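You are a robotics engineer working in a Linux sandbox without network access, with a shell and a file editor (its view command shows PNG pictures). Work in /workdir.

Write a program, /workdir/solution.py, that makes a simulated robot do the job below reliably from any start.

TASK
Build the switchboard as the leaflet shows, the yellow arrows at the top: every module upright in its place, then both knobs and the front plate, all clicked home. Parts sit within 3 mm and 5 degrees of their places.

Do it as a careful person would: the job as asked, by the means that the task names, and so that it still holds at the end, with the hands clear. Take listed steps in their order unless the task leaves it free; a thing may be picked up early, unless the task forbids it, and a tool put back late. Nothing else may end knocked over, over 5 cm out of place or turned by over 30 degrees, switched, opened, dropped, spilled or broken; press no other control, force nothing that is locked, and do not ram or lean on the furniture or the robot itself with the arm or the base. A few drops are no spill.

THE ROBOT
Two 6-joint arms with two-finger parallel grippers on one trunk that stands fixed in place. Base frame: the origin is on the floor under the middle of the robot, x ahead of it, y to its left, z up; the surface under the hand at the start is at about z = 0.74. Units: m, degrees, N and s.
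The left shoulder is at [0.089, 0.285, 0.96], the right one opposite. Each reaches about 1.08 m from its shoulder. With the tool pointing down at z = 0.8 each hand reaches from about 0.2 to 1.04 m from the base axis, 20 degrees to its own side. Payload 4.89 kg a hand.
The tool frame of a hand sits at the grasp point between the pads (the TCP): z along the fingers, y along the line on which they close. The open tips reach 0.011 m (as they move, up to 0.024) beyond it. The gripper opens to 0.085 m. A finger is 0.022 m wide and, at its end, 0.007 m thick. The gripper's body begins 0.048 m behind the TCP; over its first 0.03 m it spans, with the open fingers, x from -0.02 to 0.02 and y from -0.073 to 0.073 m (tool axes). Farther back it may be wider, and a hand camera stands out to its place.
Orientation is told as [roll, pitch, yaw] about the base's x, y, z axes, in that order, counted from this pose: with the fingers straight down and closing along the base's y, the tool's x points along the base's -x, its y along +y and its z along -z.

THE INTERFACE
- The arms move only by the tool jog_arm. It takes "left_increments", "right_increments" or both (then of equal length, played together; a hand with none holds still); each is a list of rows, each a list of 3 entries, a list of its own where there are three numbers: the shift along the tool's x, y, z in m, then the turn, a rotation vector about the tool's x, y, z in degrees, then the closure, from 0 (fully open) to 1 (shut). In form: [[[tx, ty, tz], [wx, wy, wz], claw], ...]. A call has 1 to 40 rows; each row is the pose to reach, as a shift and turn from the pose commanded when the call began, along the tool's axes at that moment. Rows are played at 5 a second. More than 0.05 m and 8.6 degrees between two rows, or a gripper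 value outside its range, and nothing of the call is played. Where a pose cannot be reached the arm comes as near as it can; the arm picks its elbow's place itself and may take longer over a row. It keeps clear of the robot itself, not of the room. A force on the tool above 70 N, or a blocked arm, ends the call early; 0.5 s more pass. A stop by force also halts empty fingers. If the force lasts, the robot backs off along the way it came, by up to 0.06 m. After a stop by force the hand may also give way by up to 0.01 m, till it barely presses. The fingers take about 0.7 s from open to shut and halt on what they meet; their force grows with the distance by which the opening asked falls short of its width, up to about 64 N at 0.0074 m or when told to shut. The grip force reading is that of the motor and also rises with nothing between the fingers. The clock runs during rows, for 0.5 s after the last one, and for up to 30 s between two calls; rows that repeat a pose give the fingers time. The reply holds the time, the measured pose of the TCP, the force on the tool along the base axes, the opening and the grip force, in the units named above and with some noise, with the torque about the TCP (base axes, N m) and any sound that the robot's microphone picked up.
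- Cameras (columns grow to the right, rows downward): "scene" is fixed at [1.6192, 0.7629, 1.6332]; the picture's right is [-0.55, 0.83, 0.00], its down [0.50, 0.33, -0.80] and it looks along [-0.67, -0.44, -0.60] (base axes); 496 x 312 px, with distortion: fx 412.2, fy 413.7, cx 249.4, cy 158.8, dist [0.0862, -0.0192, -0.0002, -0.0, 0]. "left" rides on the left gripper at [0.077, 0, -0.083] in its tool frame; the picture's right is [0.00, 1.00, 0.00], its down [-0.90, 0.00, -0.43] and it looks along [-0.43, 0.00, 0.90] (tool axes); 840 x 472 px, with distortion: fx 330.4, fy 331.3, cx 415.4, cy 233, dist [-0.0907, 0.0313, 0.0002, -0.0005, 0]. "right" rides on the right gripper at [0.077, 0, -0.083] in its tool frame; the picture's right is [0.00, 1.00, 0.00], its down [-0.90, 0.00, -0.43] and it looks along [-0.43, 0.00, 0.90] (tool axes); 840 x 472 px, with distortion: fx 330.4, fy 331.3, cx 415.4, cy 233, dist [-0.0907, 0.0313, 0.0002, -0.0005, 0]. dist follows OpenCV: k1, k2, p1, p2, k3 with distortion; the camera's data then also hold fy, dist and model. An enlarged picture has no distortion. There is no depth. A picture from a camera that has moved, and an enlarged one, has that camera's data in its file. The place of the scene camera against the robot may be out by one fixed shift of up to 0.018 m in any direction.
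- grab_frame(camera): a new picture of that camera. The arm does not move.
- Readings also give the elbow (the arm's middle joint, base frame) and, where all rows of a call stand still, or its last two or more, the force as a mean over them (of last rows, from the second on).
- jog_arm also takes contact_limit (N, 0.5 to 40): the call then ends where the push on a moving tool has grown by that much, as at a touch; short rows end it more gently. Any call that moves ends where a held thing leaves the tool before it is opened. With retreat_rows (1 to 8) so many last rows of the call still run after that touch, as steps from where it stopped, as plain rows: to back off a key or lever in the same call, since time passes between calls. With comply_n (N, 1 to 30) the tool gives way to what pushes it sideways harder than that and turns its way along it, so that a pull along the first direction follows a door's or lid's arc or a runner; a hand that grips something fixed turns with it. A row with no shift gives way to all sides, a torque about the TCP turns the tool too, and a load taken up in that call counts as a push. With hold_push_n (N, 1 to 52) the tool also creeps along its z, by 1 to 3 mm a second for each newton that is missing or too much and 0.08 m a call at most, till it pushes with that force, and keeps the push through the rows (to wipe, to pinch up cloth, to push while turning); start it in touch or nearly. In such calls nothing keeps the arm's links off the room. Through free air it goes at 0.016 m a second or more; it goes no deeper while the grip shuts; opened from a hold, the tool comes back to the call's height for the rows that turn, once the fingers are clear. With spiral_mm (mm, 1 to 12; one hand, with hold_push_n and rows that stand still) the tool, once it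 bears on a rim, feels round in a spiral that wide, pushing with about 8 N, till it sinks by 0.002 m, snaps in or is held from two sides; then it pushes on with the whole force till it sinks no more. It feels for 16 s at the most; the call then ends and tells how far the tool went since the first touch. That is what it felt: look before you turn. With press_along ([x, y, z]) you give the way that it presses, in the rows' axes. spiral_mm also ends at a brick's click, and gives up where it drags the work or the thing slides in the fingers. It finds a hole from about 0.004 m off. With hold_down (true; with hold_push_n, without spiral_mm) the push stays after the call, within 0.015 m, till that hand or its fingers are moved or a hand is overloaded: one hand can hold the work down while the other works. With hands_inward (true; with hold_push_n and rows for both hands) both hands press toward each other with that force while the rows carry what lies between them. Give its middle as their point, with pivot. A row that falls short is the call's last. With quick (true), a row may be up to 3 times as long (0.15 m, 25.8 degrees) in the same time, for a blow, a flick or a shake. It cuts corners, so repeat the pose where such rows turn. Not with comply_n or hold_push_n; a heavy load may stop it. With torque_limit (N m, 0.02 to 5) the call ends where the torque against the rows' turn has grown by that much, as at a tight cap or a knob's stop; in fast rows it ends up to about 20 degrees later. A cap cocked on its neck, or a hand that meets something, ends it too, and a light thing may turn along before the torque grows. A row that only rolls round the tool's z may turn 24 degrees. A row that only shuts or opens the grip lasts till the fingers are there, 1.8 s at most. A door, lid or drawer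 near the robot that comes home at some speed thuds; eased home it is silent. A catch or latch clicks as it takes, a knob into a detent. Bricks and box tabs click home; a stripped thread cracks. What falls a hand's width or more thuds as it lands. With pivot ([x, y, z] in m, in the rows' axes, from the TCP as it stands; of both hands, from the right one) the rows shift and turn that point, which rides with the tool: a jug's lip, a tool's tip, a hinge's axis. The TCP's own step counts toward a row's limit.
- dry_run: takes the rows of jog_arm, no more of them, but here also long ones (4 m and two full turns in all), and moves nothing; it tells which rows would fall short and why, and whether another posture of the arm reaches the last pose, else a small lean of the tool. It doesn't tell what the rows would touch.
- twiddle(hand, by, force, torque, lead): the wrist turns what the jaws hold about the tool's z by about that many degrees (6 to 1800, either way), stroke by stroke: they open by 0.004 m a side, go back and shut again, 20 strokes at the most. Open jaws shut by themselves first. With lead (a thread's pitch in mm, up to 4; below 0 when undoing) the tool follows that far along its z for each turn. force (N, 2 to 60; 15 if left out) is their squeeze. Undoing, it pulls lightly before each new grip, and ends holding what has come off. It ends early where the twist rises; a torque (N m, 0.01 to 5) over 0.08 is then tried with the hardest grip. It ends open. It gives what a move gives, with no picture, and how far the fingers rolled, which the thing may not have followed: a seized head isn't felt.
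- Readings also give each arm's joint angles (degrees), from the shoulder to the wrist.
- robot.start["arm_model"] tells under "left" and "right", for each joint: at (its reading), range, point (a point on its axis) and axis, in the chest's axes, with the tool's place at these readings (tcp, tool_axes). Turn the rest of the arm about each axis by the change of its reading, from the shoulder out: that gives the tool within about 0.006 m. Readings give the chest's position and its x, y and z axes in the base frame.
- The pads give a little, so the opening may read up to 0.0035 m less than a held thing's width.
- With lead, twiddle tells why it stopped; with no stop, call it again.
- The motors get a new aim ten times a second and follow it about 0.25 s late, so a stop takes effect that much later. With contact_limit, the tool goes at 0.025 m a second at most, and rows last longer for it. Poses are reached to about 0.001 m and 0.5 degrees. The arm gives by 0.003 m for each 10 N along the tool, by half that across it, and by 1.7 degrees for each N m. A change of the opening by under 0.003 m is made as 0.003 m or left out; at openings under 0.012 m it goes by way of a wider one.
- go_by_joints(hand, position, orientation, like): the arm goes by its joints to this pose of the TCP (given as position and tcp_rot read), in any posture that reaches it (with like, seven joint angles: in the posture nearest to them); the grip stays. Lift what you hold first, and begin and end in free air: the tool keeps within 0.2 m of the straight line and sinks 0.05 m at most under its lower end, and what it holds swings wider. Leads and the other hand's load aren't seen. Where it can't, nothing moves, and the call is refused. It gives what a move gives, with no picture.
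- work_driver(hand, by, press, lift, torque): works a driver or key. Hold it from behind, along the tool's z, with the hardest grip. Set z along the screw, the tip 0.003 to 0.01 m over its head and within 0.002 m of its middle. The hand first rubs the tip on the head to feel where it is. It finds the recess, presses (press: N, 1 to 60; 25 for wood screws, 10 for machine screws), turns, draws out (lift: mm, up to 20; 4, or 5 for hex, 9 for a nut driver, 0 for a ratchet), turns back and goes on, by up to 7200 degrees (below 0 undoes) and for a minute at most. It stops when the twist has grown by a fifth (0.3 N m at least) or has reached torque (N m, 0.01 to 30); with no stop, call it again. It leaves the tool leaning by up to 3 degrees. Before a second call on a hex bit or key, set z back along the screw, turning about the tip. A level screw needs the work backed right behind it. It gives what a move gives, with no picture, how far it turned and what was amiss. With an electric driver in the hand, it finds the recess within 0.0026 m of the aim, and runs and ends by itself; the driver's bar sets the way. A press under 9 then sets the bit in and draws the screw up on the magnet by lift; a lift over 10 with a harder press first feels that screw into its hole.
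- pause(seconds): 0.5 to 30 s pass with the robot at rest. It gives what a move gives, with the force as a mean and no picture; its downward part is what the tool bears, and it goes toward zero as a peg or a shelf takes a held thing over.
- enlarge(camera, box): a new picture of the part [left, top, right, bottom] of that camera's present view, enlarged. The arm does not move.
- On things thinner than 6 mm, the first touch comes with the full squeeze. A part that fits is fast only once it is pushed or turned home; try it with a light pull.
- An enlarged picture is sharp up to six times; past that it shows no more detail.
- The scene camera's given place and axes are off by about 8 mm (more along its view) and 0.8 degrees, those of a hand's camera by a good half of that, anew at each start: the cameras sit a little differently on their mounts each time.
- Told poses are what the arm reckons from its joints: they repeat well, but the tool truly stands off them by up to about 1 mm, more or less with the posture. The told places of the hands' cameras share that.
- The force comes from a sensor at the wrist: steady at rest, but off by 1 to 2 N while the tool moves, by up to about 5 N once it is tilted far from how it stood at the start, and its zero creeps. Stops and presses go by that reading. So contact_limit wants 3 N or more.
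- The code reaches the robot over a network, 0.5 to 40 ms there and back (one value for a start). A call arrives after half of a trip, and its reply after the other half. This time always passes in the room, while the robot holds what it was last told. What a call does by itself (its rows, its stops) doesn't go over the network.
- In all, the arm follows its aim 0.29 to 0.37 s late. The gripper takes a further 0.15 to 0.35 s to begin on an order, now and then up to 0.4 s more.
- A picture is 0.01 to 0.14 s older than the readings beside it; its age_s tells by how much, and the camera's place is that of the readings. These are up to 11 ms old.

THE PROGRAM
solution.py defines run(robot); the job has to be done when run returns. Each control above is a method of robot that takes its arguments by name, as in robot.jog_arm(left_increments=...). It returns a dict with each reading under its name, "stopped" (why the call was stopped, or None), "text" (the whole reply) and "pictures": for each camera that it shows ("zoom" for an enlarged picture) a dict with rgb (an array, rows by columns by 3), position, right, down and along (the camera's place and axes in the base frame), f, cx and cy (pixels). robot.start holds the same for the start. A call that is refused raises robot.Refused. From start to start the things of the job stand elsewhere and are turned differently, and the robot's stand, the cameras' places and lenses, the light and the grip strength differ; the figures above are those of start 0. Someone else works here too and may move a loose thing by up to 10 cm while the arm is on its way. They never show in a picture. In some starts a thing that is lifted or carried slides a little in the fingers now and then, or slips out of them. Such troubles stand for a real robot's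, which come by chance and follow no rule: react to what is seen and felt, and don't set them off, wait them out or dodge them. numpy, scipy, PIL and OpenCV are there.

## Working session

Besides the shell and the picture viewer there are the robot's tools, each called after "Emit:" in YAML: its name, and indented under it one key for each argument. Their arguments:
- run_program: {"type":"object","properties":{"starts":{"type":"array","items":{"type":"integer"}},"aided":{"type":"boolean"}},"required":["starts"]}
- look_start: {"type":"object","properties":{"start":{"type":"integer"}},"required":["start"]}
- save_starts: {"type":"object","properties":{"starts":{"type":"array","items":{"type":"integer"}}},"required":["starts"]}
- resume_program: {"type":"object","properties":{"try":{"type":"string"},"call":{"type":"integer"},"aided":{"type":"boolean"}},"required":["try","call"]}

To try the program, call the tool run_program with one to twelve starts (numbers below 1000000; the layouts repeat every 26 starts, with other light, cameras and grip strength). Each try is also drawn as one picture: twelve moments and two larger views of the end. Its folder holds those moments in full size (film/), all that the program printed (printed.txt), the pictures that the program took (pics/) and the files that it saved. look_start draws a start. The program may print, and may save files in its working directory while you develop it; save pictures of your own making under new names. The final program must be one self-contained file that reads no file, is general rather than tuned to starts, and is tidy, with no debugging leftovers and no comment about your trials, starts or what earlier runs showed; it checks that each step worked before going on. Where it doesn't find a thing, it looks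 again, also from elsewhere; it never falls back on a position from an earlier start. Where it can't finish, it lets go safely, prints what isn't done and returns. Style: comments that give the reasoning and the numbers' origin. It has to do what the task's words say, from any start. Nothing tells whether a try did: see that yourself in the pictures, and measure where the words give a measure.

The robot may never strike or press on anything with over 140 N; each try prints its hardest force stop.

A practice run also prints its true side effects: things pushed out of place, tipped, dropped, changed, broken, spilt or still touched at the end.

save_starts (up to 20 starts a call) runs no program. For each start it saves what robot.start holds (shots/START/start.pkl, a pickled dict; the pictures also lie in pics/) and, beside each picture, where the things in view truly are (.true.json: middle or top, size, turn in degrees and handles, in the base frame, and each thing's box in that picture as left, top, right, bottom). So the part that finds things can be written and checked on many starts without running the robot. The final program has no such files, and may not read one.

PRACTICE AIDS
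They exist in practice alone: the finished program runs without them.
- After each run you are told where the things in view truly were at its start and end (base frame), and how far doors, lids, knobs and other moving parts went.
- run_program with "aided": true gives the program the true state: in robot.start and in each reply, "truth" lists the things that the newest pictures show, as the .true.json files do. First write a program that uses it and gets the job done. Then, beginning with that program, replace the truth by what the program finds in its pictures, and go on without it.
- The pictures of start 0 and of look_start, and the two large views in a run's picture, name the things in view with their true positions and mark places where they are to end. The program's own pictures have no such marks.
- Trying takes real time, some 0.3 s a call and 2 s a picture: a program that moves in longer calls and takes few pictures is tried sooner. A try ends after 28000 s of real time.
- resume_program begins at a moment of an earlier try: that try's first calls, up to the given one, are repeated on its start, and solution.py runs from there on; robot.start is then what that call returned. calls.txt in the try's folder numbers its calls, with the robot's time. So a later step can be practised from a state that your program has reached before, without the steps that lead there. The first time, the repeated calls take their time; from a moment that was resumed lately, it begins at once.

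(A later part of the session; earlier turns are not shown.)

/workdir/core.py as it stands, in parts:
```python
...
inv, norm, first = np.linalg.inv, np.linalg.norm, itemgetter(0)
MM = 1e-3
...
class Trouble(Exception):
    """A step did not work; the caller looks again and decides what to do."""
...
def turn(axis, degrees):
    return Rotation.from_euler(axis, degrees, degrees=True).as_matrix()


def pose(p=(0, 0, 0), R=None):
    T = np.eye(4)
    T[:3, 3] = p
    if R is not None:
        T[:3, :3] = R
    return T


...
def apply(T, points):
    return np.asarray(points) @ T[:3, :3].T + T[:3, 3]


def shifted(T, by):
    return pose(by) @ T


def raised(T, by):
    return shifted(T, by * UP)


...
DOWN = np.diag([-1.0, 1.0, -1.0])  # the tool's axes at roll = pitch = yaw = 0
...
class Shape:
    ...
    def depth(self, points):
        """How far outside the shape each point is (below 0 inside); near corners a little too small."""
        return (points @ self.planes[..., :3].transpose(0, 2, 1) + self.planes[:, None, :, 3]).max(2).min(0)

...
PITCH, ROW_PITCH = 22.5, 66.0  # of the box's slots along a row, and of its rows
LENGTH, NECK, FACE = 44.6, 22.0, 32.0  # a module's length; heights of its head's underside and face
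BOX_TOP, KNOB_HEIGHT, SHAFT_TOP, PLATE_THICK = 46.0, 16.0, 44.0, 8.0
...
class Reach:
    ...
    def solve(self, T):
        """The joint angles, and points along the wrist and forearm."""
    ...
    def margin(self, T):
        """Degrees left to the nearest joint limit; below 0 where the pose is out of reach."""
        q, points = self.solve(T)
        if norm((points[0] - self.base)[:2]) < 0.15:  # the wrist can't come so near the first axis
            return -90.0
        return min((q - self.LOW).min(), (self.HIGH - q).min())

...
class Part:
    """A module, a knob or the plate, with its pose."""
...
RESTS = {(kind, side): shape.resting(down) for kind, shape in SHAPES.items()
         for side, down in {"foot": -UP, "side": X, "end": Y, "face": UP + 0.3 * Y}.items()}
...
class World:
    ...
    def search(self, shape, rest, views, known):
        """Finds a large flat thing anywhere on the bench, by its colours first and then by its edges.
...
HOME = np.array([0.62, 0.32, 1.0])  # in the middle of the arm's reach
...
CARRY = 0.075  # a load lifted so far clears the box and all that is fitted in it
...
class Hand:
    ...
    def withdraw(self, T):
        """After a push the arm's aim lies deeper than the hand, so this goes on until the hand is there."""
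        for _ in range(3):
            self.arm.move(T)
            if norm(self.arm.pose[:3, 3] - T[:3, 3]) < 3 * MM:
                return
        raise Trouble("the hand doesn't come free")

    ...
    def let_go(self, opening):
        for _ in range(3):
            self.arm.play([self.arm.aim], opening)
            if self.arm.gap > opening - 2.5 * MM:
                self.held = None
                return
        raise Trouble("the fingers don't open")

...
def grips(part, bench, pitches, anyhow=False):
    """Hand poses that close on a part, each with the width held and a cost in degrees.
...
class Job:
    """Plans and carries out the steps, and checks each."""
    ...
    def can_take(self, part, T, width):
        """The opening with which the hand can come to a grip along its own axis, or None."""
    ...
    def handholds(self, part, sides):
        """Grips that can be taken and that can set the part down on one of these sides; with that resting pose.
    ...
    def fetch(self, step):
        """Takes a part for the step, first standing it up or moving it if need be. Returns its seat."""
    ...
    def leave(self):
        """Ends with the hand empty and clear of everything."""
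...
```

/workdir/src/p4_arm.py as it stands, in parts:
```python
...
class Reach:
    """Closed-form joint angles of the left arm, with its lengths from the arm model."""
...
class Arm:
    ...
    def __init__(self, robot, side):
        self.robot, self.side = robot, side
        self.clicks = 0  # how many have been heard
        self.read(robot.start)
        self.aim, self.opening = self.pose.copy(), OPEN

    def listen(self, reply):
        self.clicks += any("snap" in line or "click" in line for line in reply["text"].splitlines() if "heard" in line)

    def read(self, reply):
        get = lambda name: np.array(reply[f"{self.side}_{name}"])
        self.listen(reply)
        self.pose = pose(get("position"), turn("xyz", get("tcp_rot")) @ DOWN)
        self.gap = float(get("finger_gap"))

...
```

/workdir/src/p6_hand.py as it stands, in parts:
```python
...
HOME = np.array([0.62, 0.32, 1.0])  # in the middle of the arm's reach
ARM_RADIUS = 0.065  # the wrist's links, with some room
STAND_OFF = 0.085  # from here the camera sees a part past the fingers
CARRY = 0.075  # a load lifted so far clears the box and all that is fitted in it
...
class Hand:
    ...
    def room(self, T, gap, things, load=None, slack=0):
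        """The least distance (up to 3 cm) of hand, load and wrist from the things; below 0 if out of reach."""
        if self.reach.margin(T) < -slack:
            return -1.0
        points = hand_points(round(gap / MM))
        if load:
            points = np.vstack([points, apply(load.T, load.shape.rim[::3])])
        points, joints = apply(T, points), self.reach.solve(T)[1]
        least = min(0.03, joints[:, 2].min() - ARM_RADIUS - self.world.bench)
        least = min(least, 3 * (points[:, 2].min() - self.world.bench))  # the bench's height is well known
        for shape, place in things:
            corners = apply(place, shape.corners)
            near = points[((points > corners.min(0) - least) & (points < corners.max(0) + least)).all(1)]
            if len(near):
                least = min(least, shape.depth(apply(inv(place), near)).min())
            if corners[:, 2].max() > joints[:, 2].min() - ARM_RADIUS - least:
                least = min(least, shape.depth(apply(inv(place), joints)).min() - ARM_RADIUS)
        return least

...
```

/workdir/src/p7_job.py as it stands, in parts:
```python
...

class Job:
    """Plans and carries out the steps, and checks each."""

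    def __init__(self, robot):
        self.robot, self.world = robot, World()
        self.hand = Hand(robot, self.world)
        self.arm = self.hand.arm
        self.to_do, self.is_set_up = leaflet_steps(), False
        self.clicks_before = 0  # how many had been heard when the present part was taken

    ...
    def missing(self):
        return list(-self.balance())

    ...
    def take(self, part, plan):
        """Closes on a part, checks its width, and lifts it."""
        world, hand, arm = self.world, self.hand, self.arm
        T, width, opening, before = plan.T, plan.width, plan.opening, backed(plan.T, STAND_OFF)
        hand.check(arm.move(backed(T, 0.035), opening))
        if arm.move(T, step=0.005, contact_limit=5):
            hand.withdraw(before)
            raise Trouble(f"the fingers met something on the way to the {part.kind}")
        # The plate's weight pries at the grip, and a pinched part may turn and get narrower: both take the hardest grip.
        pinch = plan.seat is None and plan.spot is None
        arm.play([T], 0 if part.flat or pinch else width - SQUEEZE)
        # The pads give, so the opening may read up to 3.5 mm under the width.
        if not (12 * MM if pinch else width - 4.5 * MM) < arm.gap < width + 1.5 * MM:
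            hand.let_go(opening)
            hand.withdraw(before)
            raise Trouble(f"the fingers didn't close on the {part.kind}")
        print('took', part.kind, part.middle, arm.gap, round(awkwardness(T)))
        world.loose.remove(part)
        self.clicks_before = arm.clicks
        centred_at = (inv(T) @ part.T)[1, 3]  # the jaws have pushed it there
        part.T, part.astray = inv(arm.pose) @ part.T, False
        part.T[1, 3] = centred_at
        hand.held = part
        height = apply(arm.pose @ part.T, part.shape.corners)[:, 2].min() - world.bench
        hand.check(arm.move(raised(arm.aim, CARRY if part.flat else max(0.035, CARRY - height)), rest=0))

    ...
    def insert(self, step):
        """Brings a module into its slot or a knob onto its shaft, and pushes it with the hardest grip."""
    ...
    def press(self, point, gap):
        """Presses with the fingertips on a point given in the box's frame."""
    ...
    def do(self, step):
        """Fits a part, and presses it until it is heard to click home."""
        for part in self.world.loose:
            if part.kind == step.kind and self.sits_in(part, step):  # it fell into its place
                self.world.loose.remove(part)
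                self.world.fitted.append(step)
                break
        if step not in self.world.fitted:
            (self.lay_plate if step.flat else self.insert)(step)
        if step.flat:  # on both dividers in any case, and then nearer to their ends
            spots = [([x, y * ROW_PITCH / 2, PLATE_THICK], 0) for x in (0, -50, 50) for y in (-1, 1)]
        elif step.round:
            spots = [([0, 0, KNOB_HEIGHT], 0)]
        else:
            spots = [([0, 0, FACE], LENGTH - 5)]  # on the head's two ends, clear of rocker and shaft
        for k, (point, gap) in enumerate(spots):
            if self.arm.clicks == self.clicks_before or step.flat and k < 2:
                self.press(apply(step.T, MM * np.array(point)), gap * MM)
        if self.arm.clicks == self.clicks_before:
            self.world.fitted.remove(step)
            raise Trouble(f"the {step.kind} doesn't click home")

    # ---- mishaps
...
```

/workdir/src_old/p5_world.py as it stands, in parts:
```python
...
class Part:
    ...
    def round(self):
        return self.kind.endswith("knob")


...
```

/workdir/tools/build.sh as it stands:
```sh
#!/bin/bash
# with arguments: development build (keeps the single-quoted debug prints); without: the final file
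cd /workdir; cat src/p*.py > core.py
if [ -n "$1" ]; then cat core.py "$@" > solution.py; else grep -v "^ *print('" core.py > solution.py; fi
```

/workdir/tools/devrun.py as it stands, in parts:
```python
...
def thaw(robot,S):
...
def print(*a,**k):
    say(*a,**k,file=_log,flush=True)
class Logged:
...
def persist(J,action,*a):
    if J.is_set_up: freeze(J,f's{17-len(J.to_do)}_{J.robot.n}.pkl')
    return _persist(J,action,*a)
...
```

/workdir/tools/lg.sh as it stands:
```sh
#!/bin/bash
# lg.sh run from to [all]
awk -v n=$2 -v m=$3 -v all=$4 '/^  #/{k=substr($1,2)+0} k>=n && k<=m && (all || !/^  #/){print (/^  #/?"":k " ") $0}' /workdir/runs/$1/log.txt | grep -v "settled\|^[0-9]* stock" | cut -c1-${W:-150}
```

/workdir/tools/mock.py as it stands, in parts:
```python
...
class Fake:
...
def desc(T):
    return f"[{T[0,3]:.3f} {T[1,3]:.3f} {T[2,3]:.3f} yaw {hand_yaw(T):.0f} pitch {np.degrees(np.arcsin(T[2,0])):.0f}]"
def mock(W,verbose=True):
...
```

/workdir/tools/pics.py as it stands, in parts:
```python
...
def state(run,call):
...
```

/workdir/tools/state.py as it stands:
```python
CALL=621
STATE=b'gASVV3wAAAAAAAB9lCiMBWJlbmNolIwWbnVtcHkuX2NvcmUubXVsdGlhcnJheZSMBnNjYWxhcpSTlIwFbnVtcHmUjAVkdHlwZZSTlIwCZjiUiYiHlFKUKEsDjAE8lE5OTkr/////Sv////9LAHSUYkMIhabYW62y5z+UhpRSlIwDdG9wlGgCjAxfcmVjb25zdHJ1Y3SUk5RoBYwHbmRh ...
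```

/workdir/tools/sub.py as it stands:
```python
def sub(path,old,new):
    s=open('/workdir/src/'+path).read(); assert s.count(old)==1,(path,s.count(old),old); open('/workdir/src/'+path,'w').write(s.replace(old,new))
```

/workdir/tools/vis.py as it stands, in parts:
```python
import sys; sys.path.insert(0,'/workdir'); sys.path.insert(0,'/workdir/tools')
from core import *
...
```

```bash
cd /workdir; W=420 tools/lg.sh 023_start116 300 309 1 | cut -c1-330; cd tools; python3 - <<'EOF'
from pics import *
from mock import Fake,desc
import glob
np.set_printoptions(precision=3,suppress=True,linewidth=200)
W,S=state('023_start116',306)
J=Job(Fake()); J.world=J.hand.world=W; vars(J.hand.reach).update(S['reach']); R=J.hand.reach
print(vars(R),W.bench)
T=pose([0.7892, 0.0624, 0.7759],turn('xyz',[0.5, 60.9, -179.6])@DOWN)
q,P=R.solve(T); print(q); print(P, P[:,2]-W.bench)
for p in W.loose: print(p.kind,p.middle)
# lowest joint heights over all logged poses
rows=[]
for f in glob.glob('/workdir/runs/0[12]*/log.txt'):
    for l in open(f):
        m=re.search(r'\[([^\]]*)\] \[([^\]]*)\] F \[',l)
        if m and l.startswith('  #'):
            try: r=eval(m[2]); p=eval(m[1])
            except Exception: continue
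            if abs(r[1])>35 and p[2]<0.8:
                q,P=R.solve(pose(p,turn('xyz',r)@DOWN)); rows.append((round((P[:,2].min()-0.74)*1e3,1),int(P[:,2].argmin()),f.split('/')[-2],l.split()[0],P[2].round(3).tolist(),q.round(0).tolist(),'leant' in l))
rows.sort()
seen=set()
for r in rows:
    k=(r[2],int(r[3][1:])//8)
    if k not in seen and len(seen)<14: seen.add(k); print(r)
EOF
```

```text
  #300 567.7 8 [-0.0002 -0.0001  0.0345] {'contact_limit': 5} [0.8047, 0.0422, 0.7686] [-0.1, -23.7, 89.6] F [-0.6, 0.1, 0.7] [-0.05, -0.09, -0.03] 0.0568 0.1
  #301 569.3 1 [-0.0003  0.0003  0.0007]  [0.8043, 0.0432, 0.7677] [0.0, -24.1, 89.6] F [-0.9, 0.2, 0.6] [-0.05, -0.11, -0.04] 0.0448 26.1
301 took charger [0.8046 0.0615 0.7496] 0.0448 29
  #302 570.4 2 [-0.0306  0.     -0.0685]  [0.8044, 0.0432, 0.8427] [0.0, -24.1, 89.6] F [-0.7, 0.4, 0.5] [-0.09, -0.1, -0.06] 0.0448 26.1
  #303 579.1 40 [-0.0197  0.0163  0.0006]  [0.7882, 0.0612, 0.8503] [-0.1, 60.3, 179.9] F [3.1, 1.0, -0.1] [0.01, 0.25, -0.14] 0.0448 25.9
  #304 look
304 held charger 0.96 [-1.5786  0.2286  0.4869] [ 0.0377 -0.3771  0.0212]
  #305 580.1 1 [-0.0247 -0.0005  0.0144]  [0.7888, 0.0622, 0.8214] [0.5, 60.9, -179.6] F [3.4, 1.5, -0.1] [-0.03, 0.27, -0.19] 0.0448 26.2
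  #306 583.5 14 [-0.0437 -0.0002  0.0243] {'contact_limit': 4} [0.7892, 0.0624, 0.7759] [0.5, 60.9, -179.6] F [2.8, 0.9, 1.0] [0.03, 0.29, -0.14] 0.0448 25.4 the left forearm leant on something, up to 35 N hardest press of base, trunk or arm so far: 34 N stopped in row 14 (left hand): the force on the tool changed by as much as 
306 put -0.7803885475304861
  #307 584.7 1 [0. 0. 0.]  [0.7891, 0.0624, 0.7759] [0.5, 60.9, -179.6] F [2.9, 0.9, 0.7] [0.02, 0.3, -0.13] 0.0568 0.1 hardest press of base, trunk or arm so far: 34 N
  #308 586.2 4 [ 0.    -0.    -0.085]  [0.7148, 0.0626, 0.8171] [0.5, 60.9, -179.6] F [3.2, 1.3, -0.1] [-0.01, 0.21, -0.2] 0.0568 0.1 hardest press of base, trunk or arm so far: 34 N
  #309 592.6 28 [0.0902 0.0013 0.0525]  [0.8042, 0.0609, 0.8699] [-0.2, 0.0, -0.1] F [-0.3, 0.4, -0.1] [-0.05, -0.04, -0.01] 0.0568 0.0 hardest press of base, trunk or arm so far: 34 N
{'base': array([0.06, 0.42, 0.96]), 'upper': np.float64(0.4249781524340864), 'fore': np.float64(0.3920004472078143), 'side': np.float64(-0.13402794), 'wrist': np.float64(0.09998115999999999), 'hand': np.float64(0.24209079999999997)} 0.7392351082200356
[  22.294   62.878   89.029  210.909  109.211 -168.539]
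[[0.578 0.063 0.894]
 [0.53  0.083 0.808]
 [0.581 0.207 0.808]
 [0.538 0.224 0.894]
 [0.495 0.242 0.981]] [0.154 0.069 0.069 0.155 0.242]
front plate [1.085 0.13  0.768]
five-pin insert [ 0.482 -0.074  0.755]
charger [0.862 0.003 0.75 ]
white knob [1.008 0.289 0.747]
black knob [1.085 0.296 0.747]
(np.float64(67.9), 1, '023_start116', '#306', [0.581, 0.207, 0.808], [22.0, 63.0, 89.0, 211.0, 109.0, -169.0], True)
(np.float64(79.9), 1, '016_start12', '#313', [0.586, 0.314, 0.82], [11.0, 60.0, 95.0, 212.0, 74.0, 170.0], False)
(np.float64(87.3), 1, '020_start35', '#269', [0.573, 0.128, 0.827], [30.0, 62.0, 85.0, 189.0, 139.0, -140.0], False)
(np.float64(89.8), 1, '016_start9', '#285', [0.575, 0.129, 0.83], [29.0, 62.0, 84.0, 189.0, 139.0, -140.0], False)
(np.float64(92.1), 1, '020_start34', '#211', [0.513, 0.168, 0.832], [29.0, 57.0, 98.0, 197.0, 138.0, -140.0], False)
(np.float64(94.9), 1, '023_start119', '#285', [0.311, 0.262, 0.835], [32.0, 51.0, 134.0, 224.0, 140.0, -137.0], False)
(np.float64(101.6), 1, '021_start39', '#100', [0.458, 0.176, 0.842], [32.0, 53.0, 108.0, 211.0, 115.0, -160.0], False)
(np.float64(104.9), 1, '020_start31', '#271', [0.503, 0.523, 0.845], [-13.0, 52.0, 110.0, 214.0, 103.0, 10.0], False)
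(np.float64(107.9), 1, '018_start19', '#273', [0.405, 0.272, 0.848], [23.0, 49.0, 123.0, 223.0, 108.0, 14.0], False)
(np.float64(111.3), 1, '016_start5', '#270', [0.503, 0.522, 0.851], [-13.0, 52.0, 110.0, 213.0, 104.0, 11.0], False)
(np.float64(112.8), 1, '023_start118', '#187', [0.497, 0.393, 0.853], [4.0, 51.0, 113.0, 203.0, 47.0, -40.0], False)
(np.float64(113.9), 1, '021_start45', '#431', [0.407, 0.274, 0.854], [23.0, 49.0, 123.0, 221.0, 108.0, 14.0], False)
(np.float64(113.9), 1, '021_start45', '#432', [0.407, 0.274, 0.854], [23.0, 48.0, 123.0, 221.0, 108.0, 14.0], False)
(np.float64(114.2), 1, '019_start2', '#343', [0.571, 0.144, 0.854], [28.0, 59.0, 88.0, 195.0, 113.0, 19.0], False)
```

```bash
cd /workdir; cat > /tmp/e6.py <<'EOF'
import sys; sys.path.insert(0,'/workdir/tools')
from sub import sub
sub('p6_hand.py','''ARM_RADIUS = 0.065  # the wrist's links, with some room
''','''ARM_RADII = np.array([65, 65, 90, 90, 90]) * MM  # around the points of Reach.solve: the wrist, and the bulkier forearm
''')
sub('p6_hand.py','''        least = min(0.03, joints[:, 2].min() - ARM_RADIUS - self.world.bench)
        least = min(least, 3 * (points[:, 2].min() - self.world.bench))  # the bench's height is well known
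''','''        arm_low = (joints[:, 2] - ARM_RADII).min()
        least = min(0.03, arm_low - self.world.bench)
        least = min(least, 3 * (points[:, 2].min() - self.world.bench))  # the bench's height is well known
''')
sub('p6_hand.py','''            if corners[:, 2].max() > joints[:, 2].min() - ARM_RADIUS - least:
                least = min(least, shape.depth(apply(inv(place), joints)).min() - ARM_RADIUS)''','''            if corners[:, 2].max() > arm_low - least:
                least = min(least, (shape.depth(apply(inv(place), joints)) - ARM_RADII).min())''')
sub('p4_arm.py','''        self.clicks = 0  # how many have been heard
''','''        self.clicks = 0  # how many have been heard, less the pops of parts that came loose again
''')
sub('p4_arm.py','''        self.clicks += any("snap" in line or "click" in line for line in reply["text"].splitlines() if "heard" in line)
''','''        heard = " ".join(line for line in reply["text"].splitlines() if "heard" in line)
        self.clicks += heard.count("snap") + heard.count("click") - heard.count("pop")
''')
sub('p7_job.py','''  # how many had been heard when the present part was taken''','''  # the count of clicks when the last step was done''')
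sub('p7_job.py','''        self.clicks_before = arm.clicks
''','')
sub('p7_job.py','''        if step.flat:  # on both dividers in any case, and then nearer to their ends
            spots = [([x, y * ROW_PITCH / 2, PLATE_THICK], 0) for x in (0, -50, 50) for y in (-1, 1)]
        elif step.round:
            spots = [([0, 0, KNOB_HEIGHT], 0)]
        else:
            spots = [([0, 0, FACE], LENGTH - 5)]  # on the head's two ends, clear of rocker and shaft
        for k, (point, gap) in enumerate(spots):
            if self.arm.clicks == self.clicks_before or step.flat and k < 2:
                self.press(apply(step.T, MM * np.array(point)), gap * MM)
        if self.arm.clicks == self.clicks_before:
            self.world.fitted.remove(step)
            raise Trouble(f"the {step.kind} doesn't click home")
''','''        # Any part that the hand has held can have popped loose, so the earlier ones are next while a click is missing.
        spots = [spot for part in reversed(self.world.fitted) for spot in press_spots(part)]
        for k, (point, gap) in enumerate(spots):
            if self.arm.clicks <= self.clicks_before or step.flat and k < 2:  # the plate gets both dividers pressed
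                self.press(point, gap)
        if self.arm.clicks <= self.clicks_before:
            self.world.fitted.remove(step)
            raise Trouble(f"the {step.kind} doesn't click home")
        self.clicks_before = self.arm.clicks
''')
sub('p7_job.py','''class Job:
''','''def press_spots(part):
    """Where to press a part that is in its place (in the box's frame), each with the fingers' opening."""
    if part.flat:  # the middles of its dividers, then nearer to their ends
        spots = [([x, y * ROW_PITCH / 2, PLATE_THICK], 0) for x in (0, -50, 50) for y in (-1, 1)]
    elif part.round:
        spots = [([0, 0, KNOB_HEIGHT], 0)]
    else:  # the head's two ends, clear of rocker and shaft
        spots = [([0, 0, FACE], LENGTH - 5)]
    return [(apply(part.T, MM * np.array(point)), gap * MM) for point, gap in spots]


class Job:
''')
EOF
python3 /tmp/e6.py; tools/build.sh tools/devrun.py; cat tools/m4.py; python3 - <<'EOF'
import re
# the raw wording of the sound lines
import glob
print(open('/workdir/runs/023_start48/calls.txt').read()[:200])
EOF
```

```text
from mock import *
def loadW(s):
    W=World(); W.top,W.box,W.stand,W.leaflet,L=pickle.load(open(f'/workdir/data/W{s}.pkl','rb')); W.loose=[Part(*p) for p in L]; W.top,W.bare=W.top if isinstance(W.top,tuple) else (W.top,W.top); return W
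if __name__=='__main__':
    for s in map(int,sys.argv[2:]): print('start',s); mock(loadW(s),int(sys.argv[1]))
1 1.1 s jog_arm
2 4.4 s jog_arm
3 5.5 s jog_arm
4 7.0 s jog_arm
5 7.1 s enlarge
6 10.0 s jog_arm
7 10.1 s enlarge
8 12.2 s jog_arm
9 12.2 s enlarge
10 14.2 s jog_arm
11 14.2 s enlarge
12 17.0 s jog_ar
```

```bash
cd /workdir/tools; ls ../data/W*.pkl | wc -l; cat mock.py | head -70; (time python3 m4.py 0 $(seq 0 12)) > /tmp/m_a.txt 2>&1 & (python3 m4.py 0 $(seq 13 25)) > /tmp/m_b.txt 2>&1; wait; cat /tmp/m_a.txt /tmp/m_b.txt | cut -c1-160 | head -80
```

```text
21
"""planner test without vision: a kinematic stand-in for the robot"""
from vis import *
import core,time
np.set_printoptions(precision=3,suppress=True,linewidth=200)
START=pickle.load(open('/workdir/shots/0/start.pkl','rb'))
class Fake:
    start=START
def desc(T):
    return f"[{T[0,3]:.3f} {T[1,3]:.3f} {T[2,3]:.3f} yaw {hand_yaw(T):.0f} pitch {np.degrees(np.arcsin(T[2,0])):.0f}]"
def mock(W,verbose=True):
    J=Job(Fake()); J.world=W; J.hand.world=W; A=J.arm; H=J.hand
    A.aim=A.pose=pose(HOME,DOWN); A.rows=0
    def play(poses,opening=None,**o):
        if opening is not None: A.opening=A.gap=opening
        A.rows+=len(poses)
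        worst=min(H.reach.margin(P) for P in poses)
        if worst<-2: print('   OUT OF REACH',round(worst,1),desc(poses[-1]))
        A.aim=A.pose=poses[-1]
    A.play=play
    def approach(part,step):
        g=J.grip_for_seat(part,step) or J.grip_to_ready(part,step)
        if g is None: raise Trouble('no way to take '+part.kind+str(part.middle))
        return part,g
    J.approach=approach
    def take(part,g):
        T,width,opening=g[:3]
        H.go(backed(T,STAND_OFF),opening); A.move(T); A.gap=width
        if verbose>1 or part.flat or part.round: print('   take',part.kind,part.middle,desc(T),'margin',round(H.reach.margin(T)),('off',apply(inv(part.T),with_tips(T,width)).round(3)) if part.flat else '')
        W.loose.remove(part); part.T=inv(T)@part.T; H.held=part; A.move(raised(T,CARRY))
    def with_tips(T,w): return apply(T,[0,0,tip_reach(w)])
    def put_down(S,slack=0):
        load=H.held; T=S@inv(load.T); H.go(raised(T,CARRY)); A.move(T); H.held=None; load.T=S; W.loose.append(load); A.move(backed(T,STAND_OFF))
        if verbose>1 or load.flat or load.round: print('   put',load.middle,desc(T))
    J.take,J.put_down=take,put_down
    for step in list(J.to_do):
        t=time.time()
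        try:
            seat=J.fetch(step); load=H.held; T=W.box@seat@inv(load.T)
            H.go(raised(T,0.053)); A.move(raised(T,0.01)); H.held=None; W.fitted.append(step); A.move(raised(T,0.05))
            if verbose>1 or abs(T[2,0])>0.1 or step.flat: print('   seat',step.kind,desc(T))
            P=H.over(apply(W.box@step.T,[0,0.033,0.008] if step.flat else [0,0,0.016] if step.round else [0,0,0.032]),0 if step.flat or step.round else 0.0396,J.along_rows())
            if abs(P[2,0])>0.1: print('   press',step.kind,desc(P))
        except Trouble as e:
            print('   TROUBLE',step.kind,e); H.held=None; A.aim=A.pose=pose(HOME,DOWN)
            if step not in W.fitted: W.fitted.append(step)
        if time.time()-t>3: print('   slow',step.kind,round(time.time()-t,1))
    print('   rows',A.rows)
if __name__=='__main__':
  for s in map(int,sys.argv[1:]):
    W,V,S=load_setup(f'/workdir/runs/010_start{s}/S.pkl')
    print('start',s)
    W.find_leaflet(V[:7]); W.find_plate(V[:7])
    for v in V[:6]: W.observe(v)
    compare(W,s)
    pickle.dump((W.top,W.box,W.stand,W.leaflet,[(p.kind,p.T) for p in W.loose]),open(f'/workdir/data/W{s}.pkl','wb'))
    mock(W)
Still running in the background as job /tmp/bash_jobs.1000/eecaf32df43f (pid 22767).
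```

```bash
ls /workdir/data/W*.pkl | tr '\n' ' '; cat /tmp/m_a.txt /tmp/m_b.txt | cut -c1-160 | head -60; ps aux | grep m4.py | head -4
```

```text
/workdir/data/W0.pkl /workdir/data/W1.pkl /workdir/data/W10.pkl /workdir/data/W11.pkl /workdir/data/W12.pkl /workdir/data/W13.pkl /workdir/data/W14.pkl /workdir/data/W15.pkl /workdir/data/W16.pkl /workdir/data/W17.pkl /workdir/data/W18.pkl /workdir/data/W19.pkl /workdir/data/W2.pkl /workdir/data/W20.pkl /workdir/data/W3.pkl /workdir/data/W4.pkl /workdir/data/W5.pkl /workdir/data/W6.pkl /workdir/data/W7.pkl /workdir/data/W8.pkl /workdir/data/W9.pkl start 0
   take white knob [1.024 0.297 0.748] [1.017 0.301 0.768 yaw 150 pitch 20] margin 21 
   seat white knob [0.902 0.241 0.826 yaw 150 pitch 20]
   take black knob [1.096 0.276 0.748] [1.083 0.283 0.767 yaw 150 pitch 42] margin 13 
   put [0.804 0.062 0.748] [0.797 0.050 0.767 yaw -120 pitch 42]
   take black knob [0.804 0.062 0.748] [0.804 0.062 0.769 yaw -120 pitch 0] margin 42 
   take front plate [1.086 0.131 0.767] [1.047 0.164 0.791 yaw 0 pitch -30] margin 6 ('off', array([ 0.026, -0.033,  0.007]))
   put [0.612 0.062 0.744] [0.574 0.095 0.768 yaw 0 pitch -30]
   take front plate [0.612 0.062 0.744] [0.612 0.095 0.767 yaw 0 pitch 0] margin 53 ('off', array([ 0.   , -0.033,  0.003]))
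   seat front plate [0.863 0.270 0.814 yaw -0 pitch 0]
   rows 968
start 1
   seat two-way switch [0.920 0.022 0.810 yaw -170 pitch 20]
   press two-way switch [0.930 0.023 0.828 yaw 10 pitch -20]
   seat light switch [0.901 0.018 0.811 yaw 10 pitch -10]
   press light switch [0.912 0.020 0.827 yaw 10 pitch -10]
   seat light switch [0.879 0.014 0.811 yaw 10 pitch -10]
   press light switch [0.889 0.016 0.827 yaw 10 pitch -10]
   seat fan regulator [0.901 0.085 0.811 yaw 10 pitch -10]
   press fan regulator [0.911 0.087 0.827 yaw 10 pitch -10]
   take white knob [0.902 0.253 0.748] [0.899 0.251 0.769 yaw -150 pitch 10] margin 27 
   seat white knob [0.902 0.083 0.827 yaw -140 pitch 10]
   press white knob [0.911 0.087 0.845 yaw 10 pitch -10]
   take black knob [1.039 0.277 0.748] [1.032 0.281 0.768 yaw -30 pitch -20] margin 11 
   seat black knob [0.809 0.073 0.826 yaw -20 pitch -20]
   take front plate [1.084 0.131 0.769] [1.077 0.164 0.791 yaw 0 pitch -42] margin 3 ('off', array([-0.008, -0.033,  0.009]))
   put [0.612 0.222 0.744] [0.604 0.255 0.767 yaw 0 pitch -42]
   take front plate [0.612 0.222 0.744] [0.612 0.255 0.767 yaw 0 pitch 0] margin 41 ('off', array([ 0.   , -0.033,  0.003]))
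   seat front plate [0.854 0.110 0.814 yaw 10 pitch 0]
   rows 1031
start 2
   take white knob [0.978 0.279 0.748] [0.974 0.278 0.769 yaw 15 pitch -10] margin 23 
   seat white knob [0.845 0.196 0.827 yaw 18 pitch -10]
   take black knob [0.938 0.18  0.748] [0.935 0.179 0.769 yaw 15 pitch -10] margin 30 
   seat black knob [0.756 0.192 0.827 yaw 18 pitch -10]
   take front plate [1.084 0.131 0.769] [1.077 0.164 0.791 yaw -0 pitch -42] margin 3 ('off', array([0.008, 0.033, 0.009]))
   put [0.548 0.03  0.744] [0.540 0.063 0.767 yaw 0 pitch -42]
   take front plate [0.548 0.03  0.744] [0.548 -0.003 0.767 yaw 0 pitch 0] margin 54 ('off', array([ 0.   , -0.033,  0.003]))
   seat front plate [0.806 0.162 0.815 yaw 3 pitch 0]
   rows 786
start 3
   TROUBLE charger no way to take charger[0.85  0.053 0.751]
   take white knob [0.96  0.226 0.748] [0.956 0.226 0.769 yaw 0 pitch -10] margin 28 
   seat white knob [0.846 0.211 0.827 yaw -1 pitch -10]
   take black knob [0.994 0.337 0.748] [0.990 0.337 0.769 yaw 0 pitch -10] margin 21 
   seat black knob [0.756 0.213 0.827 yaw -1 pitch -10]
   take front plate [1.085 0.131 0.769] [1.056 0.164 0.792 yaw 0 pitch -36] margin 11 ('off', array([ 0.015, -0.033,  0.008]))
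   put [0.58  0.03  0.744] [0.594 0.072 0.767 yaw -60 pitch -36]
   take front plate [0.58  0.03  0.744] [0.609 0.047 0.767 yaw -60 pitch 0] margin 57 ('off', array([-0.   , -0.033,  0.003]))
   seat front plate [0.806 0.245 0.815 yaw -1 pitch 0]
   rows 781
start 4
   take white knob [0.929 0.392 0.748] [0.929 0.392 0.769 yaw 0 pitch 0] margin 31 
   take black knob [1.048 0.376 0.752] [1.044 0.376 0.771 yaw 158 pitch 24] margin 21 
   put [0.676 0.35  0.752] [0.673 0.353 0.771 yaw 99 pitch 24]
   take black knob [0.676 0.35  0.752] [0.677 0.335 0.770 yaw 99 pitch -30] margin 30 
   put [0.676 0.35  0.748] [0.671 0.367 0.764 yaw 105 pitch 59]
   take black knob [0.676 0.35  0.748] [0.676 0.350 0.769 yaw 105 pitch 0] margin 49 
   take front plate [1.086 0.181 0.768] [1.078 0.214 0.791 yaw -0 pitch -42] margin 13 ('off', array([0.008, 0.033, 0.009]))
   put [0.516 0.19  0.744] [0.493 0.215 0.767 yaw 30 pitch -42]
agent    22906  0.0  0.0   4320  2664 ?        S    11:05   0:00 grep m4.py
```

```bash
kill -- -$(cat /tmp/bash_jobs.1000/eecaf32df43f/pid) 2>/dev/null; sleep 1; cd /workdir/tools; grep -n "start\|TROUBLE\|slow\|real" /tmp/m_a.txt | cut -c1-110 | tr '\n' ';'; cat > m5.py <<'EOF'
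"""planner mock from the state after set-up of real runs: python3 m5.py radius run run ..."""
from pics import *
from mock import *
import io,contextlib
core.ARM_RADII[2:]=float(sys.argv[1])*MM
for run in sys.argv[2:]:
    W,S=state(run,0); t=time.time(); out=io.StringIO()
    with contextlib.redirect_stdout(out): mock(W,0)
    print(run,round(time.time()-t),[l.strip()[:70] for l in out.getvalue().splitlines() if any(k in l for k in ('TROUBLE','slow','OUT OF','rows'))],flush=True)
EOF
(timeout 500 python3 m5.py 90 020_start{26,27,28,29,31,32,33,34,35,36,37} 018_start4 > /tmp/m_a.txt 2>&1 &  timeout 500 python3 m5.py 90 023_start{46,47,48,49,50,51,116,117,118,119,120,121} 021_start{44,45} > /tmp/m_b.txt 2>&1; wait); echo; cat /tmp/m_a.txt /tmp/m_b.txt | cut -c1-260
```

```text
1:start 0;12:start 1;31:start 2;41:start 3;42:   TROUBLE charger no way to take charger[0.85  0.053 0.751];52:start 4;64:start 5;72:start 6;85:start 7;96:start 8;107:start 9;117:start 10;130:start 11;139:start 12;151:real	0m26.128s;
020_start26 2 ['TROUBLE two-way switch no two-way switch is to be seen', 'rows 897']
020_start27 2 ['TROUBLE two-way switch no two-way switch is to be seen', 'rows 912']
020_start28 2 ['TROUBLE two-way switch no two-way switch is to be seen', 'rows 792']
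020_start29 2 ['TROUBLE two-way switch no two-way switch is to be seen', 'TROUBLE charger no way to take charger[0.85  0.052 0.75 ]', 'rows 719']
020_start31 2 ['TROUBLE two-way switch no two-way switch is to be seen', 'rows 803']
020_start32 2 ['TROUBLE two-way switch no two-way switch is to be seen', 'rows 883']
020_start33 2 ['TROUBLE two-way switch no two-way switch is to be seen', 'rows 796']
020_start34 2 ['TROUBLE two-way switch no two-way switch is to be seen', 'TROUBLE black knob no way to take black knob[1.113 0.381 0.751]', 'rows 943']
020_start35 2 ['TROUBLE two-way switch no two-way switch is to be seen', 'rows 915']
020_start36 2 ['TROUBLE two-way switch no two-way switch is to be seen', 'rows 930']
020_start37 2 ['TROUBLE two-way switch no two-way switch is to be seen', 'rows 894']
Traceback (most recent call last):
  File "/workdir/tools/m5.py", line 7, in <module>
    W,S=state(run,0); t=time.time(); out=io.StringIO()
        ~~~~~^^^^^^^
  File "/workdir/tools/pics.py", line 19, in state
    S=pickle.load(open(max([f for f in fs if f[0]<=call] or [min(fs)])[1],'rb'))
                                                             ~~~^^^^
ValueError: min() iterable argument is empty
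```

```bash
cd /workdir/tools; python3 - <<'EOF'
s=open('mock.py').read()
s=s.replace("""            seat=J.fetch(step); load""","""            if step.kind in [p.kind for p in W.fitted[:1]] and len(W.fitted)==1 and step is J.to_do[0]: continue
            if not step.flat and not any(H.reach.margin(raised(T,CARRY))>0 for T,_,_ in grips(Part(step.kind,W.box@step.T),W.bench,(0,-10,10))):
                v=(H.reach.base-W.box[:3,3])*[1,1,0]; W.box=shifted(W.box,0.04*v/norm(v))
            seat=J.fetch(step); load""")
open('mock.py','w').write(s)
EOF
(timeout 300 python3 m5.py 65 020_start{29,34} > /tmp/m_a.txt 2>&1 &  timeout 300 python3 m5.py 90 023_start{46,47,48,49,50,51,116,117,118,119,120,121} 021_start{44,45} > /tmp/m_b.txt 2>&1; wait); echo; cat /tmp/m_a.txt /tmp/m_b.txt | cut -c1-260; cd ..; tools/lg.sh 020_start29 0 999 | grep -A8 "== charger"
```

```text
020_start29 2 ['TROUBLE charger no way to take charger[0.85  0.052 0.75 ]', 'rows 738']
020_start34 2 ['TROUBLE black knob no way to take black knob[1.113 0.381 0.751]', 'rows 912']
023_start46 2 ['rows 947']
023_start47 2 ['TROUBLE charger no way to take charger[0.726 0.347 0.75 ]', 'rows 867']
023_start48 2 ['rows 955']
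023_start49 2 ['rows 964']
023_start50 2 ['rows 893']
023_start51 3 ['rows 1046']
023_start116 3 ['rows 1137']
023_start117 3 ['rows 1083']
023_start118 2 ['rows 872']
023_start119 2 ['rows 944']
023_start120 3 ['TROUBLE charger no way to take charger[0.935 0.055 0.75 ]', 'rows 975']
023_start121 2 ['rows 961']
021_start44 2 ['rows 878']
021_start45 2 ['rows 972']
250 == charger
255 took charger [0.8492 0.0518 0.7498] 0.0448 58.9 3
258 held charger 0.85 [-0.8186 -0.061   0.368 ] [ 0.0037 -0.0074  0.0136]
260 put -0.1390324433074852
269 took charger [0.4992 0.2204 0.7498] 0.0448 34.7 29
272 held charger 1.0 [-1.4491  0.0402  0.0439] [-0.016  -0.0037  0.168 ]
274 put -1.8175045287206482
281 took charger [0.4985 0.2209 0.7555] 0.0448 35.4 0
284 held charger 0.92 [-0.8862  0.1829  0.6767] [-0.0108  0.7235  0.1051]
```

```bash
cd /workdir/tools; timeout 300 python3 m5.py 65 023_start{47,120} | cut -c1-200; cd ..; for r in 47 120; do tools/lg.sh 023_start$r 0 999 | grep -A3 "== charger"; done; grep -h "^took" runs/023*/log.txt | awk '{print $(NF-1)}' | sort -n | uniq -c | tr '\n' ';'
```

```text
023_start47 2 ['TROUBLE charger no way to take charger[0.726 0.347 0.75 ]', 'rows 868']
023_start120 3 ['TROUBLE charger no way to take charger[0.935 0.055 0.75 ]', 'rows 975']
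273 == charger
278 took charger [0.7263 0.3471 0.7495] 0.0449 54
281 held charger 0.87 [1.0558 0.2373 3.7638] [ 0.0688 -2.5394 -0.2382]
283 put -0.09430661876108637
305 == charger
310 took charger [0.9352 0.0547 0.7504] 0.0448 12
313 held charger 0.94 [-0.7841  0.7676  0.3627] [ 0.0873 -0.6869  0.1672]
315 put -0.4096867572732643
      2 0.0194;      7 0.0195;     15 0.0196;      4 0.0197;      2 0.02;      1 0.0231;      1 0.0232;      2 0.0234;      1 0.0235;      4 0.0236;      2 0.0237;      1 0.0238;      2 0.0239;      2 0.024;      4 0.0241;      1 0.0269;      1 0.0272;      1 0.0273;      4 0.0275;      2 0.0276;      1 0.0277;      1 0.0278;      1 0.028;     15 0.0446;     30 0.0447;    107 0.0448;     54 0.0449;      7 0.0451;     18 0.0452;      4 0.0454;
```

```bash
cd /workdir/tools; cat > c10.py <<'EOF'
from pics import *
from mock import Fake,desc
np.set_printoptions(precision=3,suppress=True,linewidth=200)
for run,call in [('020_start29',251),('023_start47',274),('023_start120',306)]:
    W,S=state(run,call)
    J=Job(Fake()); J.world=J.hand.world=W; J.arm.aim=J.arm.pose=pose(HOME,DOWN)
    part=[p for p in W.loose if p.kind=='charger'][0]
    step=[s for s in J.to_do if s.kind==part.kind][0]
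    print(run,part.middle,'z axis',part.T[:3,2],'x axis',part.T[:3,0],'in box frame',apply(inv(W.box),part.middle))
    for sides in (['foot'],['side','end']):
        hs=list(islice(J.handholds(part,sides),6)); print(' ',sides,[desc(h[0]) for h in hs])
    print('  takeable',[desc(T) for T,w,_ in grips(part,W.bench,range(-60,61,6),anyhow=True) if J.can_take(part,T,w)][:8])
    print('  rests',[ (s,RESTS['charger',s][0][2].round(2)) for s in ('side','end')])
EOF
python3 c10.py
```

```text
020_start29 [0.849 0.052 0.75 ] z axis [-0.944  0.316  0.094] x axis [ 0.089 -0.03   0.996] in box frame [-0.039  0.158  0.01 ]
  ['foot'] []
  ['side', 'end'] []
  takeable []
  rests [('side', array([-1.  ,  0.  ,  0.09])), ('end', array([-0.  , -0.99,  0.12]))]
023_start47 [0.726 0.348 0.75 ] z axis [-0.507 -0.857  0.094] x axis [0.048 0.081 0.996] in box frame [ 0.073 -0.16   0.01 ]
  ['foot'] ['[0.713 0.325 0.763 yaw -121 pitch 54]']
  ['side', 'end'] ['[0.713 0.325 0.763 yaw -121 pitch 54]']
  takeable ['[0.713 0.325 0.763 yaw -121 pitch 54]']
  rests [('side', array([-1.  ,  0.  ,  0.09])), ('end', array([-0.  , -0.99,  0.12]))]
023_start120 [0.935 0.055 0.75 ] z axis [-0.995 -0.014  0.094] x axis [0.094 0.001 0.996] in box frame [-0.098  0.158  0.01 ]
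  ['foot'] []
  ['side', 'end'] []
  takeable []
  rests [('side', array([-1.  ,  0.  ,  0.09])), ('end', array([-0.  , -0.99,  0.12]))]
```

```bash
cd /workdir; ls runs/023_start48/s[23]_*; python3 - <<'EOF'
import base64,glob
f=glob.glob('/workdir/runs/023_start48/s2_*.pkl')[0]
open('/workdir/tools/state.py','w').write(f"\nCALL=73\nSTATE={base64.b64encode(open(f,'rb').read())!r}\n")
open('/workdir/tools/res2.py','w').write('''
def run(robot):
    S=pickle.loads(base64.b64decode(STATE))
    J=thaw(Logged(robot,CALL),S)
    try:
        w,hand,arm=J.world,J.hand,J.arm
        print('clicks at start',arm.clicks); arm.clicks=1; J.clicks_before=0
        step=J.to_do[0]
        w.loose.remove(min(w.loose,key=lambda p:norm(p.middle-[0.5831,0.2464,0.7583])))
        T=arm.pose.copy(); arm.opening=0
        hand.let_go(2*step.shape.high[1]+7*MM); w.fitted.append(step); hand.withdraw(raised(T,0.05))
        print('clicks',arm.clicks)
        for _ in range(2):
            print('==',J.to_do[0].kind); J.persist(J.do,J.to_do[0]); J.to_do.pop(0)
    except Exception: print(traceback.format_exc())
    J.leave()
''')
EOF
tools/build.sh tools/devrun.py tools/state.py tools/res2.py; python3 -c "import solution"
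```

```text
runs/023_start48/s2_61.pkl
runs/023_start48/s3_76.pkl
```

Emit:
resume_program:
  try: "023_start48"
  call: 73

```text
start 48: the program ran to its end; ended at 235 s after 42 calls; force stops 0; side effects: none; picture: runs/024_start48/film.png
truly, at the start (base frame, m): switchboard box middle [0.852, 0.049, 0.763], turned -80.0 degrees; two-way switch middle [0.678, 0.164, 0.758], turned 173.0 degrees; light switch middle [0.584, 0.247, 0.758], turned 157.0 degrees; light switch middle [0.571, 0.145, 0.751], turned -37.0 degrees; light switch middle [0.673, 0.058, 0.751], turned -46.0 degrees; bell push middle [0.324, 0.312, 0.751], turned 120.0 degrees; two-way switch middle [0.459, 0.089, 0.758], turned -178.0 degrees; fan regulator middle [0.536, -0.07, 0.762], turned 144.0 degrees; light switch middle [0.587, 0.071, 0.758], turned 144.0 degrees; light switch middle [0.491, 0.333, 0.758], turned -174.0 degrees; light dimmer middle [0.579, 0.318, 0.762], turned 102.0 degrees; five-pin insert middle [0.619, -0.034, 0.756], turned -61.0 degrees; power switch middle [0.424, 0.267, 0.758], turned -168.0 degrees; phone charger insert middle [0.761, 0.295, 0.75], turned -71.0 degrees; five-pin insert middle [0.33, 0.176, 0.756], turned -112.0 degrees; white fan knob middle [1.0, 0.304, 0.748], turned -168.0 degrees
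truly, at the end (base frame, m): switchboard box middle [0.817, 0.067, 0.763], turned -80.0 degrees; two-way switch middle [0.678, 0.164, 0.758], turned 173.0 degrees; light switch middle [0.88, 0.09, 0.783], turned -80.0 degrees; light switch middle [0.571, 0.145, 0.751], turned -37.0 degrees; light switch middle [0.673, 0.058, 0.751], turned -46.0 degrees; bell push middle [0.324, 0.312, 0.751], turned 120.0 degrees; two-way switch middle [0.872, 0.134, 0.783], turned -80.0 degrees; fan regulator middle [0.536, -0.07, 0.762], turned 144.0 degrees; light switch middle [0.884, 0.068, 0.783], turned -80.0 degrees; light switch middle [0.876, 0.112, 0.783], turned -80.0 degrees; light dimmer middle [0.579, 0.318, 0.762], turned 102.0 degrees; five-pin insert middle [0.619, -0.034, 0.756], turned -61.0 degrees; power switch middle [0.424, 0.267, 0.758], turned -168.0 degrees; phone charger insert middle [0.761, 0.295, 0.75], turned -71.0 degrees; five-pin insert middle [0.33, 0.176, 0.756], turned -112.0 degrees; white fan knob middle [1.0, 0.304, 0.748], turned -168.0 degrees
```

```bash
cd /workdir; W=400 tools/lg.sh 024_start48 0 90 1 | sed 's/\] \[[^]]*\] F/] F/' | cut -c1-200
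```

```text
 clicks at start 1
  #74 161.4 1 [ 0.  0. -0.]  [0.9151, 0.0747, 0.811] F [-0.4, -0.2, 0.1] [0.03, -0.06, 0.02] 0.0515 0.1 heard: pop
  #75 162.7 3 [ 0.0096  0.0006 -0.0482]  [0.9128, 0.0754, 0.8302] F [0.1, -0.3, -0.1] [0.03, 0.01, 0.0] 0.0515 0.0
  #76 163.8 2 [ 0.0067 -0.0016 -0.0291]  [0.9148, 0.0745, 0.8598] F [-0.2, -0.5, 0.1] [0.08, -0.04, 0.0] 0.0515 0.1
76 clicks 0
76 == light switch
  #77 165.8 6 [ 0.0155  0.0628 -0.1073]  [0.8515, 0.0681, 0.9681] F [0.3, -0.2, 0.3] [0.04, 0.04, -0.01] 0.0515 0.1
  #78 look
78 box [0.9  0.99] [0.2905 1.4556] -0.05
  #79 171.7 25 [ 0.003  -0.0646  0.1005]  [0.9156, 0.0658, 0.8676] F [-0.1, -0.3, 0.1] [0.04, 0.0, 0.01] 0.0395 0.1
  #80 172.8 2 [0.0046 0.0004 0.0296]  [0.917, 0.0655, 0.8378] F [-0.1, -0.6, 0.5] [0.09, -0.03, 0.01] 0.0395 0.0
  #81 173.7 1 [ 0.0001 -0.0009  0.0002]  [0.9153, 0.0655, 0.8376] F [0.4, -0.4, 0.7] [0.08, 0.05, 0.0] 0.0395 0.0
  #82 174.6 1 [-0.0002  0.0008 -0.    ]  [0.917, 0.0652, 0.8378] F [0.3, -0.4, 0.1] [0.06, 0.04, 0.01] 0.0395 0.0
  #83 175.5 1 [ 0.0004 -0.0009  0.0001]  [0.9156, 0.0656, 0.8373] F [0.3, -0.1, 0.1] [0.04, 0.05, 0.0] 0.0395 0.1
  #84 177.4 7 [0.0035 0.0001 0.0197] {'contact_limit': 4} [0.9154, 0.0655, 0.8224] F [-1.2, 0.0, 1.3] [0.01, -0.03, 0.02] 0.0408 3.8 stopped in row 7 (left hand): the force on the tool changed by as m
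84 press at 0.6688406067888939
  #85 179.9 9 [-0. -0.  0.] {'hold_push_n': 50} [0.9158, 0.0652, 0.8198] F [-15.3, 2.5, 50.8] [0.53, -0.02, 0.13] 0.0429 22.4 heard: snap
85 pressed -2.3201515391000975 1
  #86 181.3 3 [-0.008   0.0013 -0.0472]  [0.9167, 0.0662, 0.837] F [0.3, -0.2, -0.6] [0.03, 0.04, -0.01] 0.04 0.1 stopped in row 3 (left hand): the held thing left the tool; the commanded pose is now 
  #87 182.4 2 [-0.0062 -0.0015 -0.03  ]  [0.9165, 0.0653, 0.8678] F [-0.2, -0.8, -0.3] [0.12, -0.04, 0.02] 0.04 0.1
87 == light switch
  #88 184.7 8 [-0.0373 -0.0796 -0.0952]  [0.8412, 0.0314, 0.9676] F [-0.2, -0.4, 0.1] [0.06, -0.02, -0.01] 0.04 0.1
  #89 look
89 box [0.94 0.9 ] [ 0.3297 -0.1104] 0.35
  #90 187.3 8 [-0.     -0.0246  0.1222]  [0.8194, 0.0441, 0.8458] F [0.1, -0.5, 0.3] [0.08, 0.02, 0.0] 0.0369 0.1
```

```bash
cd /workdir; python3 - <<'EOF'
import glob,re
for f in sorted(glob.glob('runs/02[03]*/log.txt')+glob.glob('runs/018*/log.txt')):
    L=open(f).read().splitlines(); out=[]
    for i,l in enumerate(L):
        if l.startswith('took front plate'):
            m=re.search(r'\[([^\]]*)\] \[([^\]]*)\] F \[[^\]]*\] \[[^\]]*\] (\S+) (\S+)',L[i-1])
            nxt=[x for x in L[i+1:i+14]]
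            end=next((k for k,x in enumerate(nxt) if x.startswith(('put','proud','Trouble'))),len(nxt)-1)
            slip=[x for x in nxt[:end+1] if x.startswith('Trouble')]
            tq=re.search(r'F \[([^\]]*)\] \[([^\]]*)\]',L[i+1])
            p=eval(m[1]); r=eval(m[2])
            out.append(f"x{p[0]:.2f} p{r[1]:.0f} g{float(m[4]):.0f}"+(' SLIP'+slip[0][19:27] if slip else ''))
    others=sum('left the tool' in l and l.startswith('Trouble') for l in L)-sum('SLIP' in o for o in out)
    slides=sum(1 for l in L if l.startswith('held') and 'plate' not in l and max(abs(float(x)) for x in re.search(r'\[([^\]]*)\]',l)[1].split())>2.8)
    print(f.split('/')[1],'| other slips',others,'slides',slides,'|',' ; '.join(out))
EOF
```

```text
018_start15 | other slips 0 slides 0 | 
018_start19 | other slips 0 slides 0 | x1.08 p-42 g53 ; x0.55 p0 g53
018_start20 | other slips 0 slides 0 | x1.08 p-42 g60 ; x0.58 p0 g60
018_start21 | other slips 1 slides 3 | x1.07 p48 g51 SLIP row 13 
018_start22 | other slips 0 slides 3 | x1.08 p-42 g75 ; x0.58 p0 g75
018_start23 | other slips 1 slides 2 | x1.05 p-30 g57 ; x0.58 p0 g57
018_start24 | other slips 0 slides 1 | x1.08 p-42 g53 ; x0.58 p-0 g54
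018_start25 | other slips 0 slides 1 | x1.06 p-36 g58 ; x0.62 p0 g58 SLIP row 12 
020_start26 | other slips 1 slides 0 | x1.05 p-42 g64 ; x0.64 p-0 g64
020_start27 | other slips 1 slides 2 | x1.07 p-48 g67 ; x0.61 p0 g67
020_start28 | other slips 0 slides 0 | x1.07 p-42 g48 ; x0.58 p0 g49
020_start29 | other slips 0 slides 0 | x1.06 p-42 g60 ; x0.55 p0 g60
020_start31 | other slips 0 slides 0 | x1.01 p-18 g54 ; x0.66 p-0 g54
020_start32 | other slips 1 slides 2 | x1.07 p-48 g62 ; x0.57 p0 g62 SLIP row 2 (
020_start33 | other slips 0 slides 0 | x1.07 p-48 g59 ; x0.61 p0 g59
020_start34 | other slips 0 slides 0 | x1.08 p-42 g56 ; x0.55 p-0 g56
020_start35 | other slips 0 slides 1 | x1.08 p-42 g58 ; x0.58 p0 g59
020_start36 | other slips 0 slides 0 | x1.08 p-42 g50 ; x0.61 p0 g50
020_start37 | other slips 0 slides 0 | x1.01 p-18 g49 ; x0.69 p-0 g50
023_start116 | other slips 0 slides 2 | x1.05 p-42 g45 ; x0.58 p-0 g45
023_start117 | other slips 1 slides 1 | x1.08 p-48 g48 ; x0.55 p0 g48 SLIP row 16  ; x0.78 p5 g48 ; x0.58 p0 g48 SLIP row 11  ; x0.75 p-7 g48
023_start118 | other slips 0 slides 1 | x1.05 p-30 g53 ; x0.58 p0 g54
023_start119 | other slips 0 slides 1 | x1.08 p-42 g57 ; x0.58 p0 g57
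023_start120 | other slips 0 slides 0 | x1.08 p-42 g57 ; x0.55 p0 g56 SLIP row 2 ( ; x0.55 p0 g57 SLIP row 2 ( ; x0.55 p0 g57
023_start121 | other slips 1 slides 2 | x1.01 p18 g57 ; x0.63 p-0 g57
023_start46 | other slips 0 slides 0 | x1.08 p-42 g54 ; x0.58 p0 g54
023_start47 | other slips 0 slides 1 | x1.07 p48 g49 ; x0.69 p0 g49
023_start48 | other slips 0 slides 0 | x1.08 p-42 g48 ; x0.55 p0 g48 SLIP row 2 ( ; x0.55 p0 g48
023_start49 | other slips 0 slides 1 | x1.05 p-30 g50 ; x0.58 p0 g50
023_start50 | other slips 0 slides 1 | x1.07 p-42 g49 ; x0.55 p-0 g49
023_start51 | other slips 0 slides 0 | x1.06 p-36 g51 ; x0.61 p-0 g51
```

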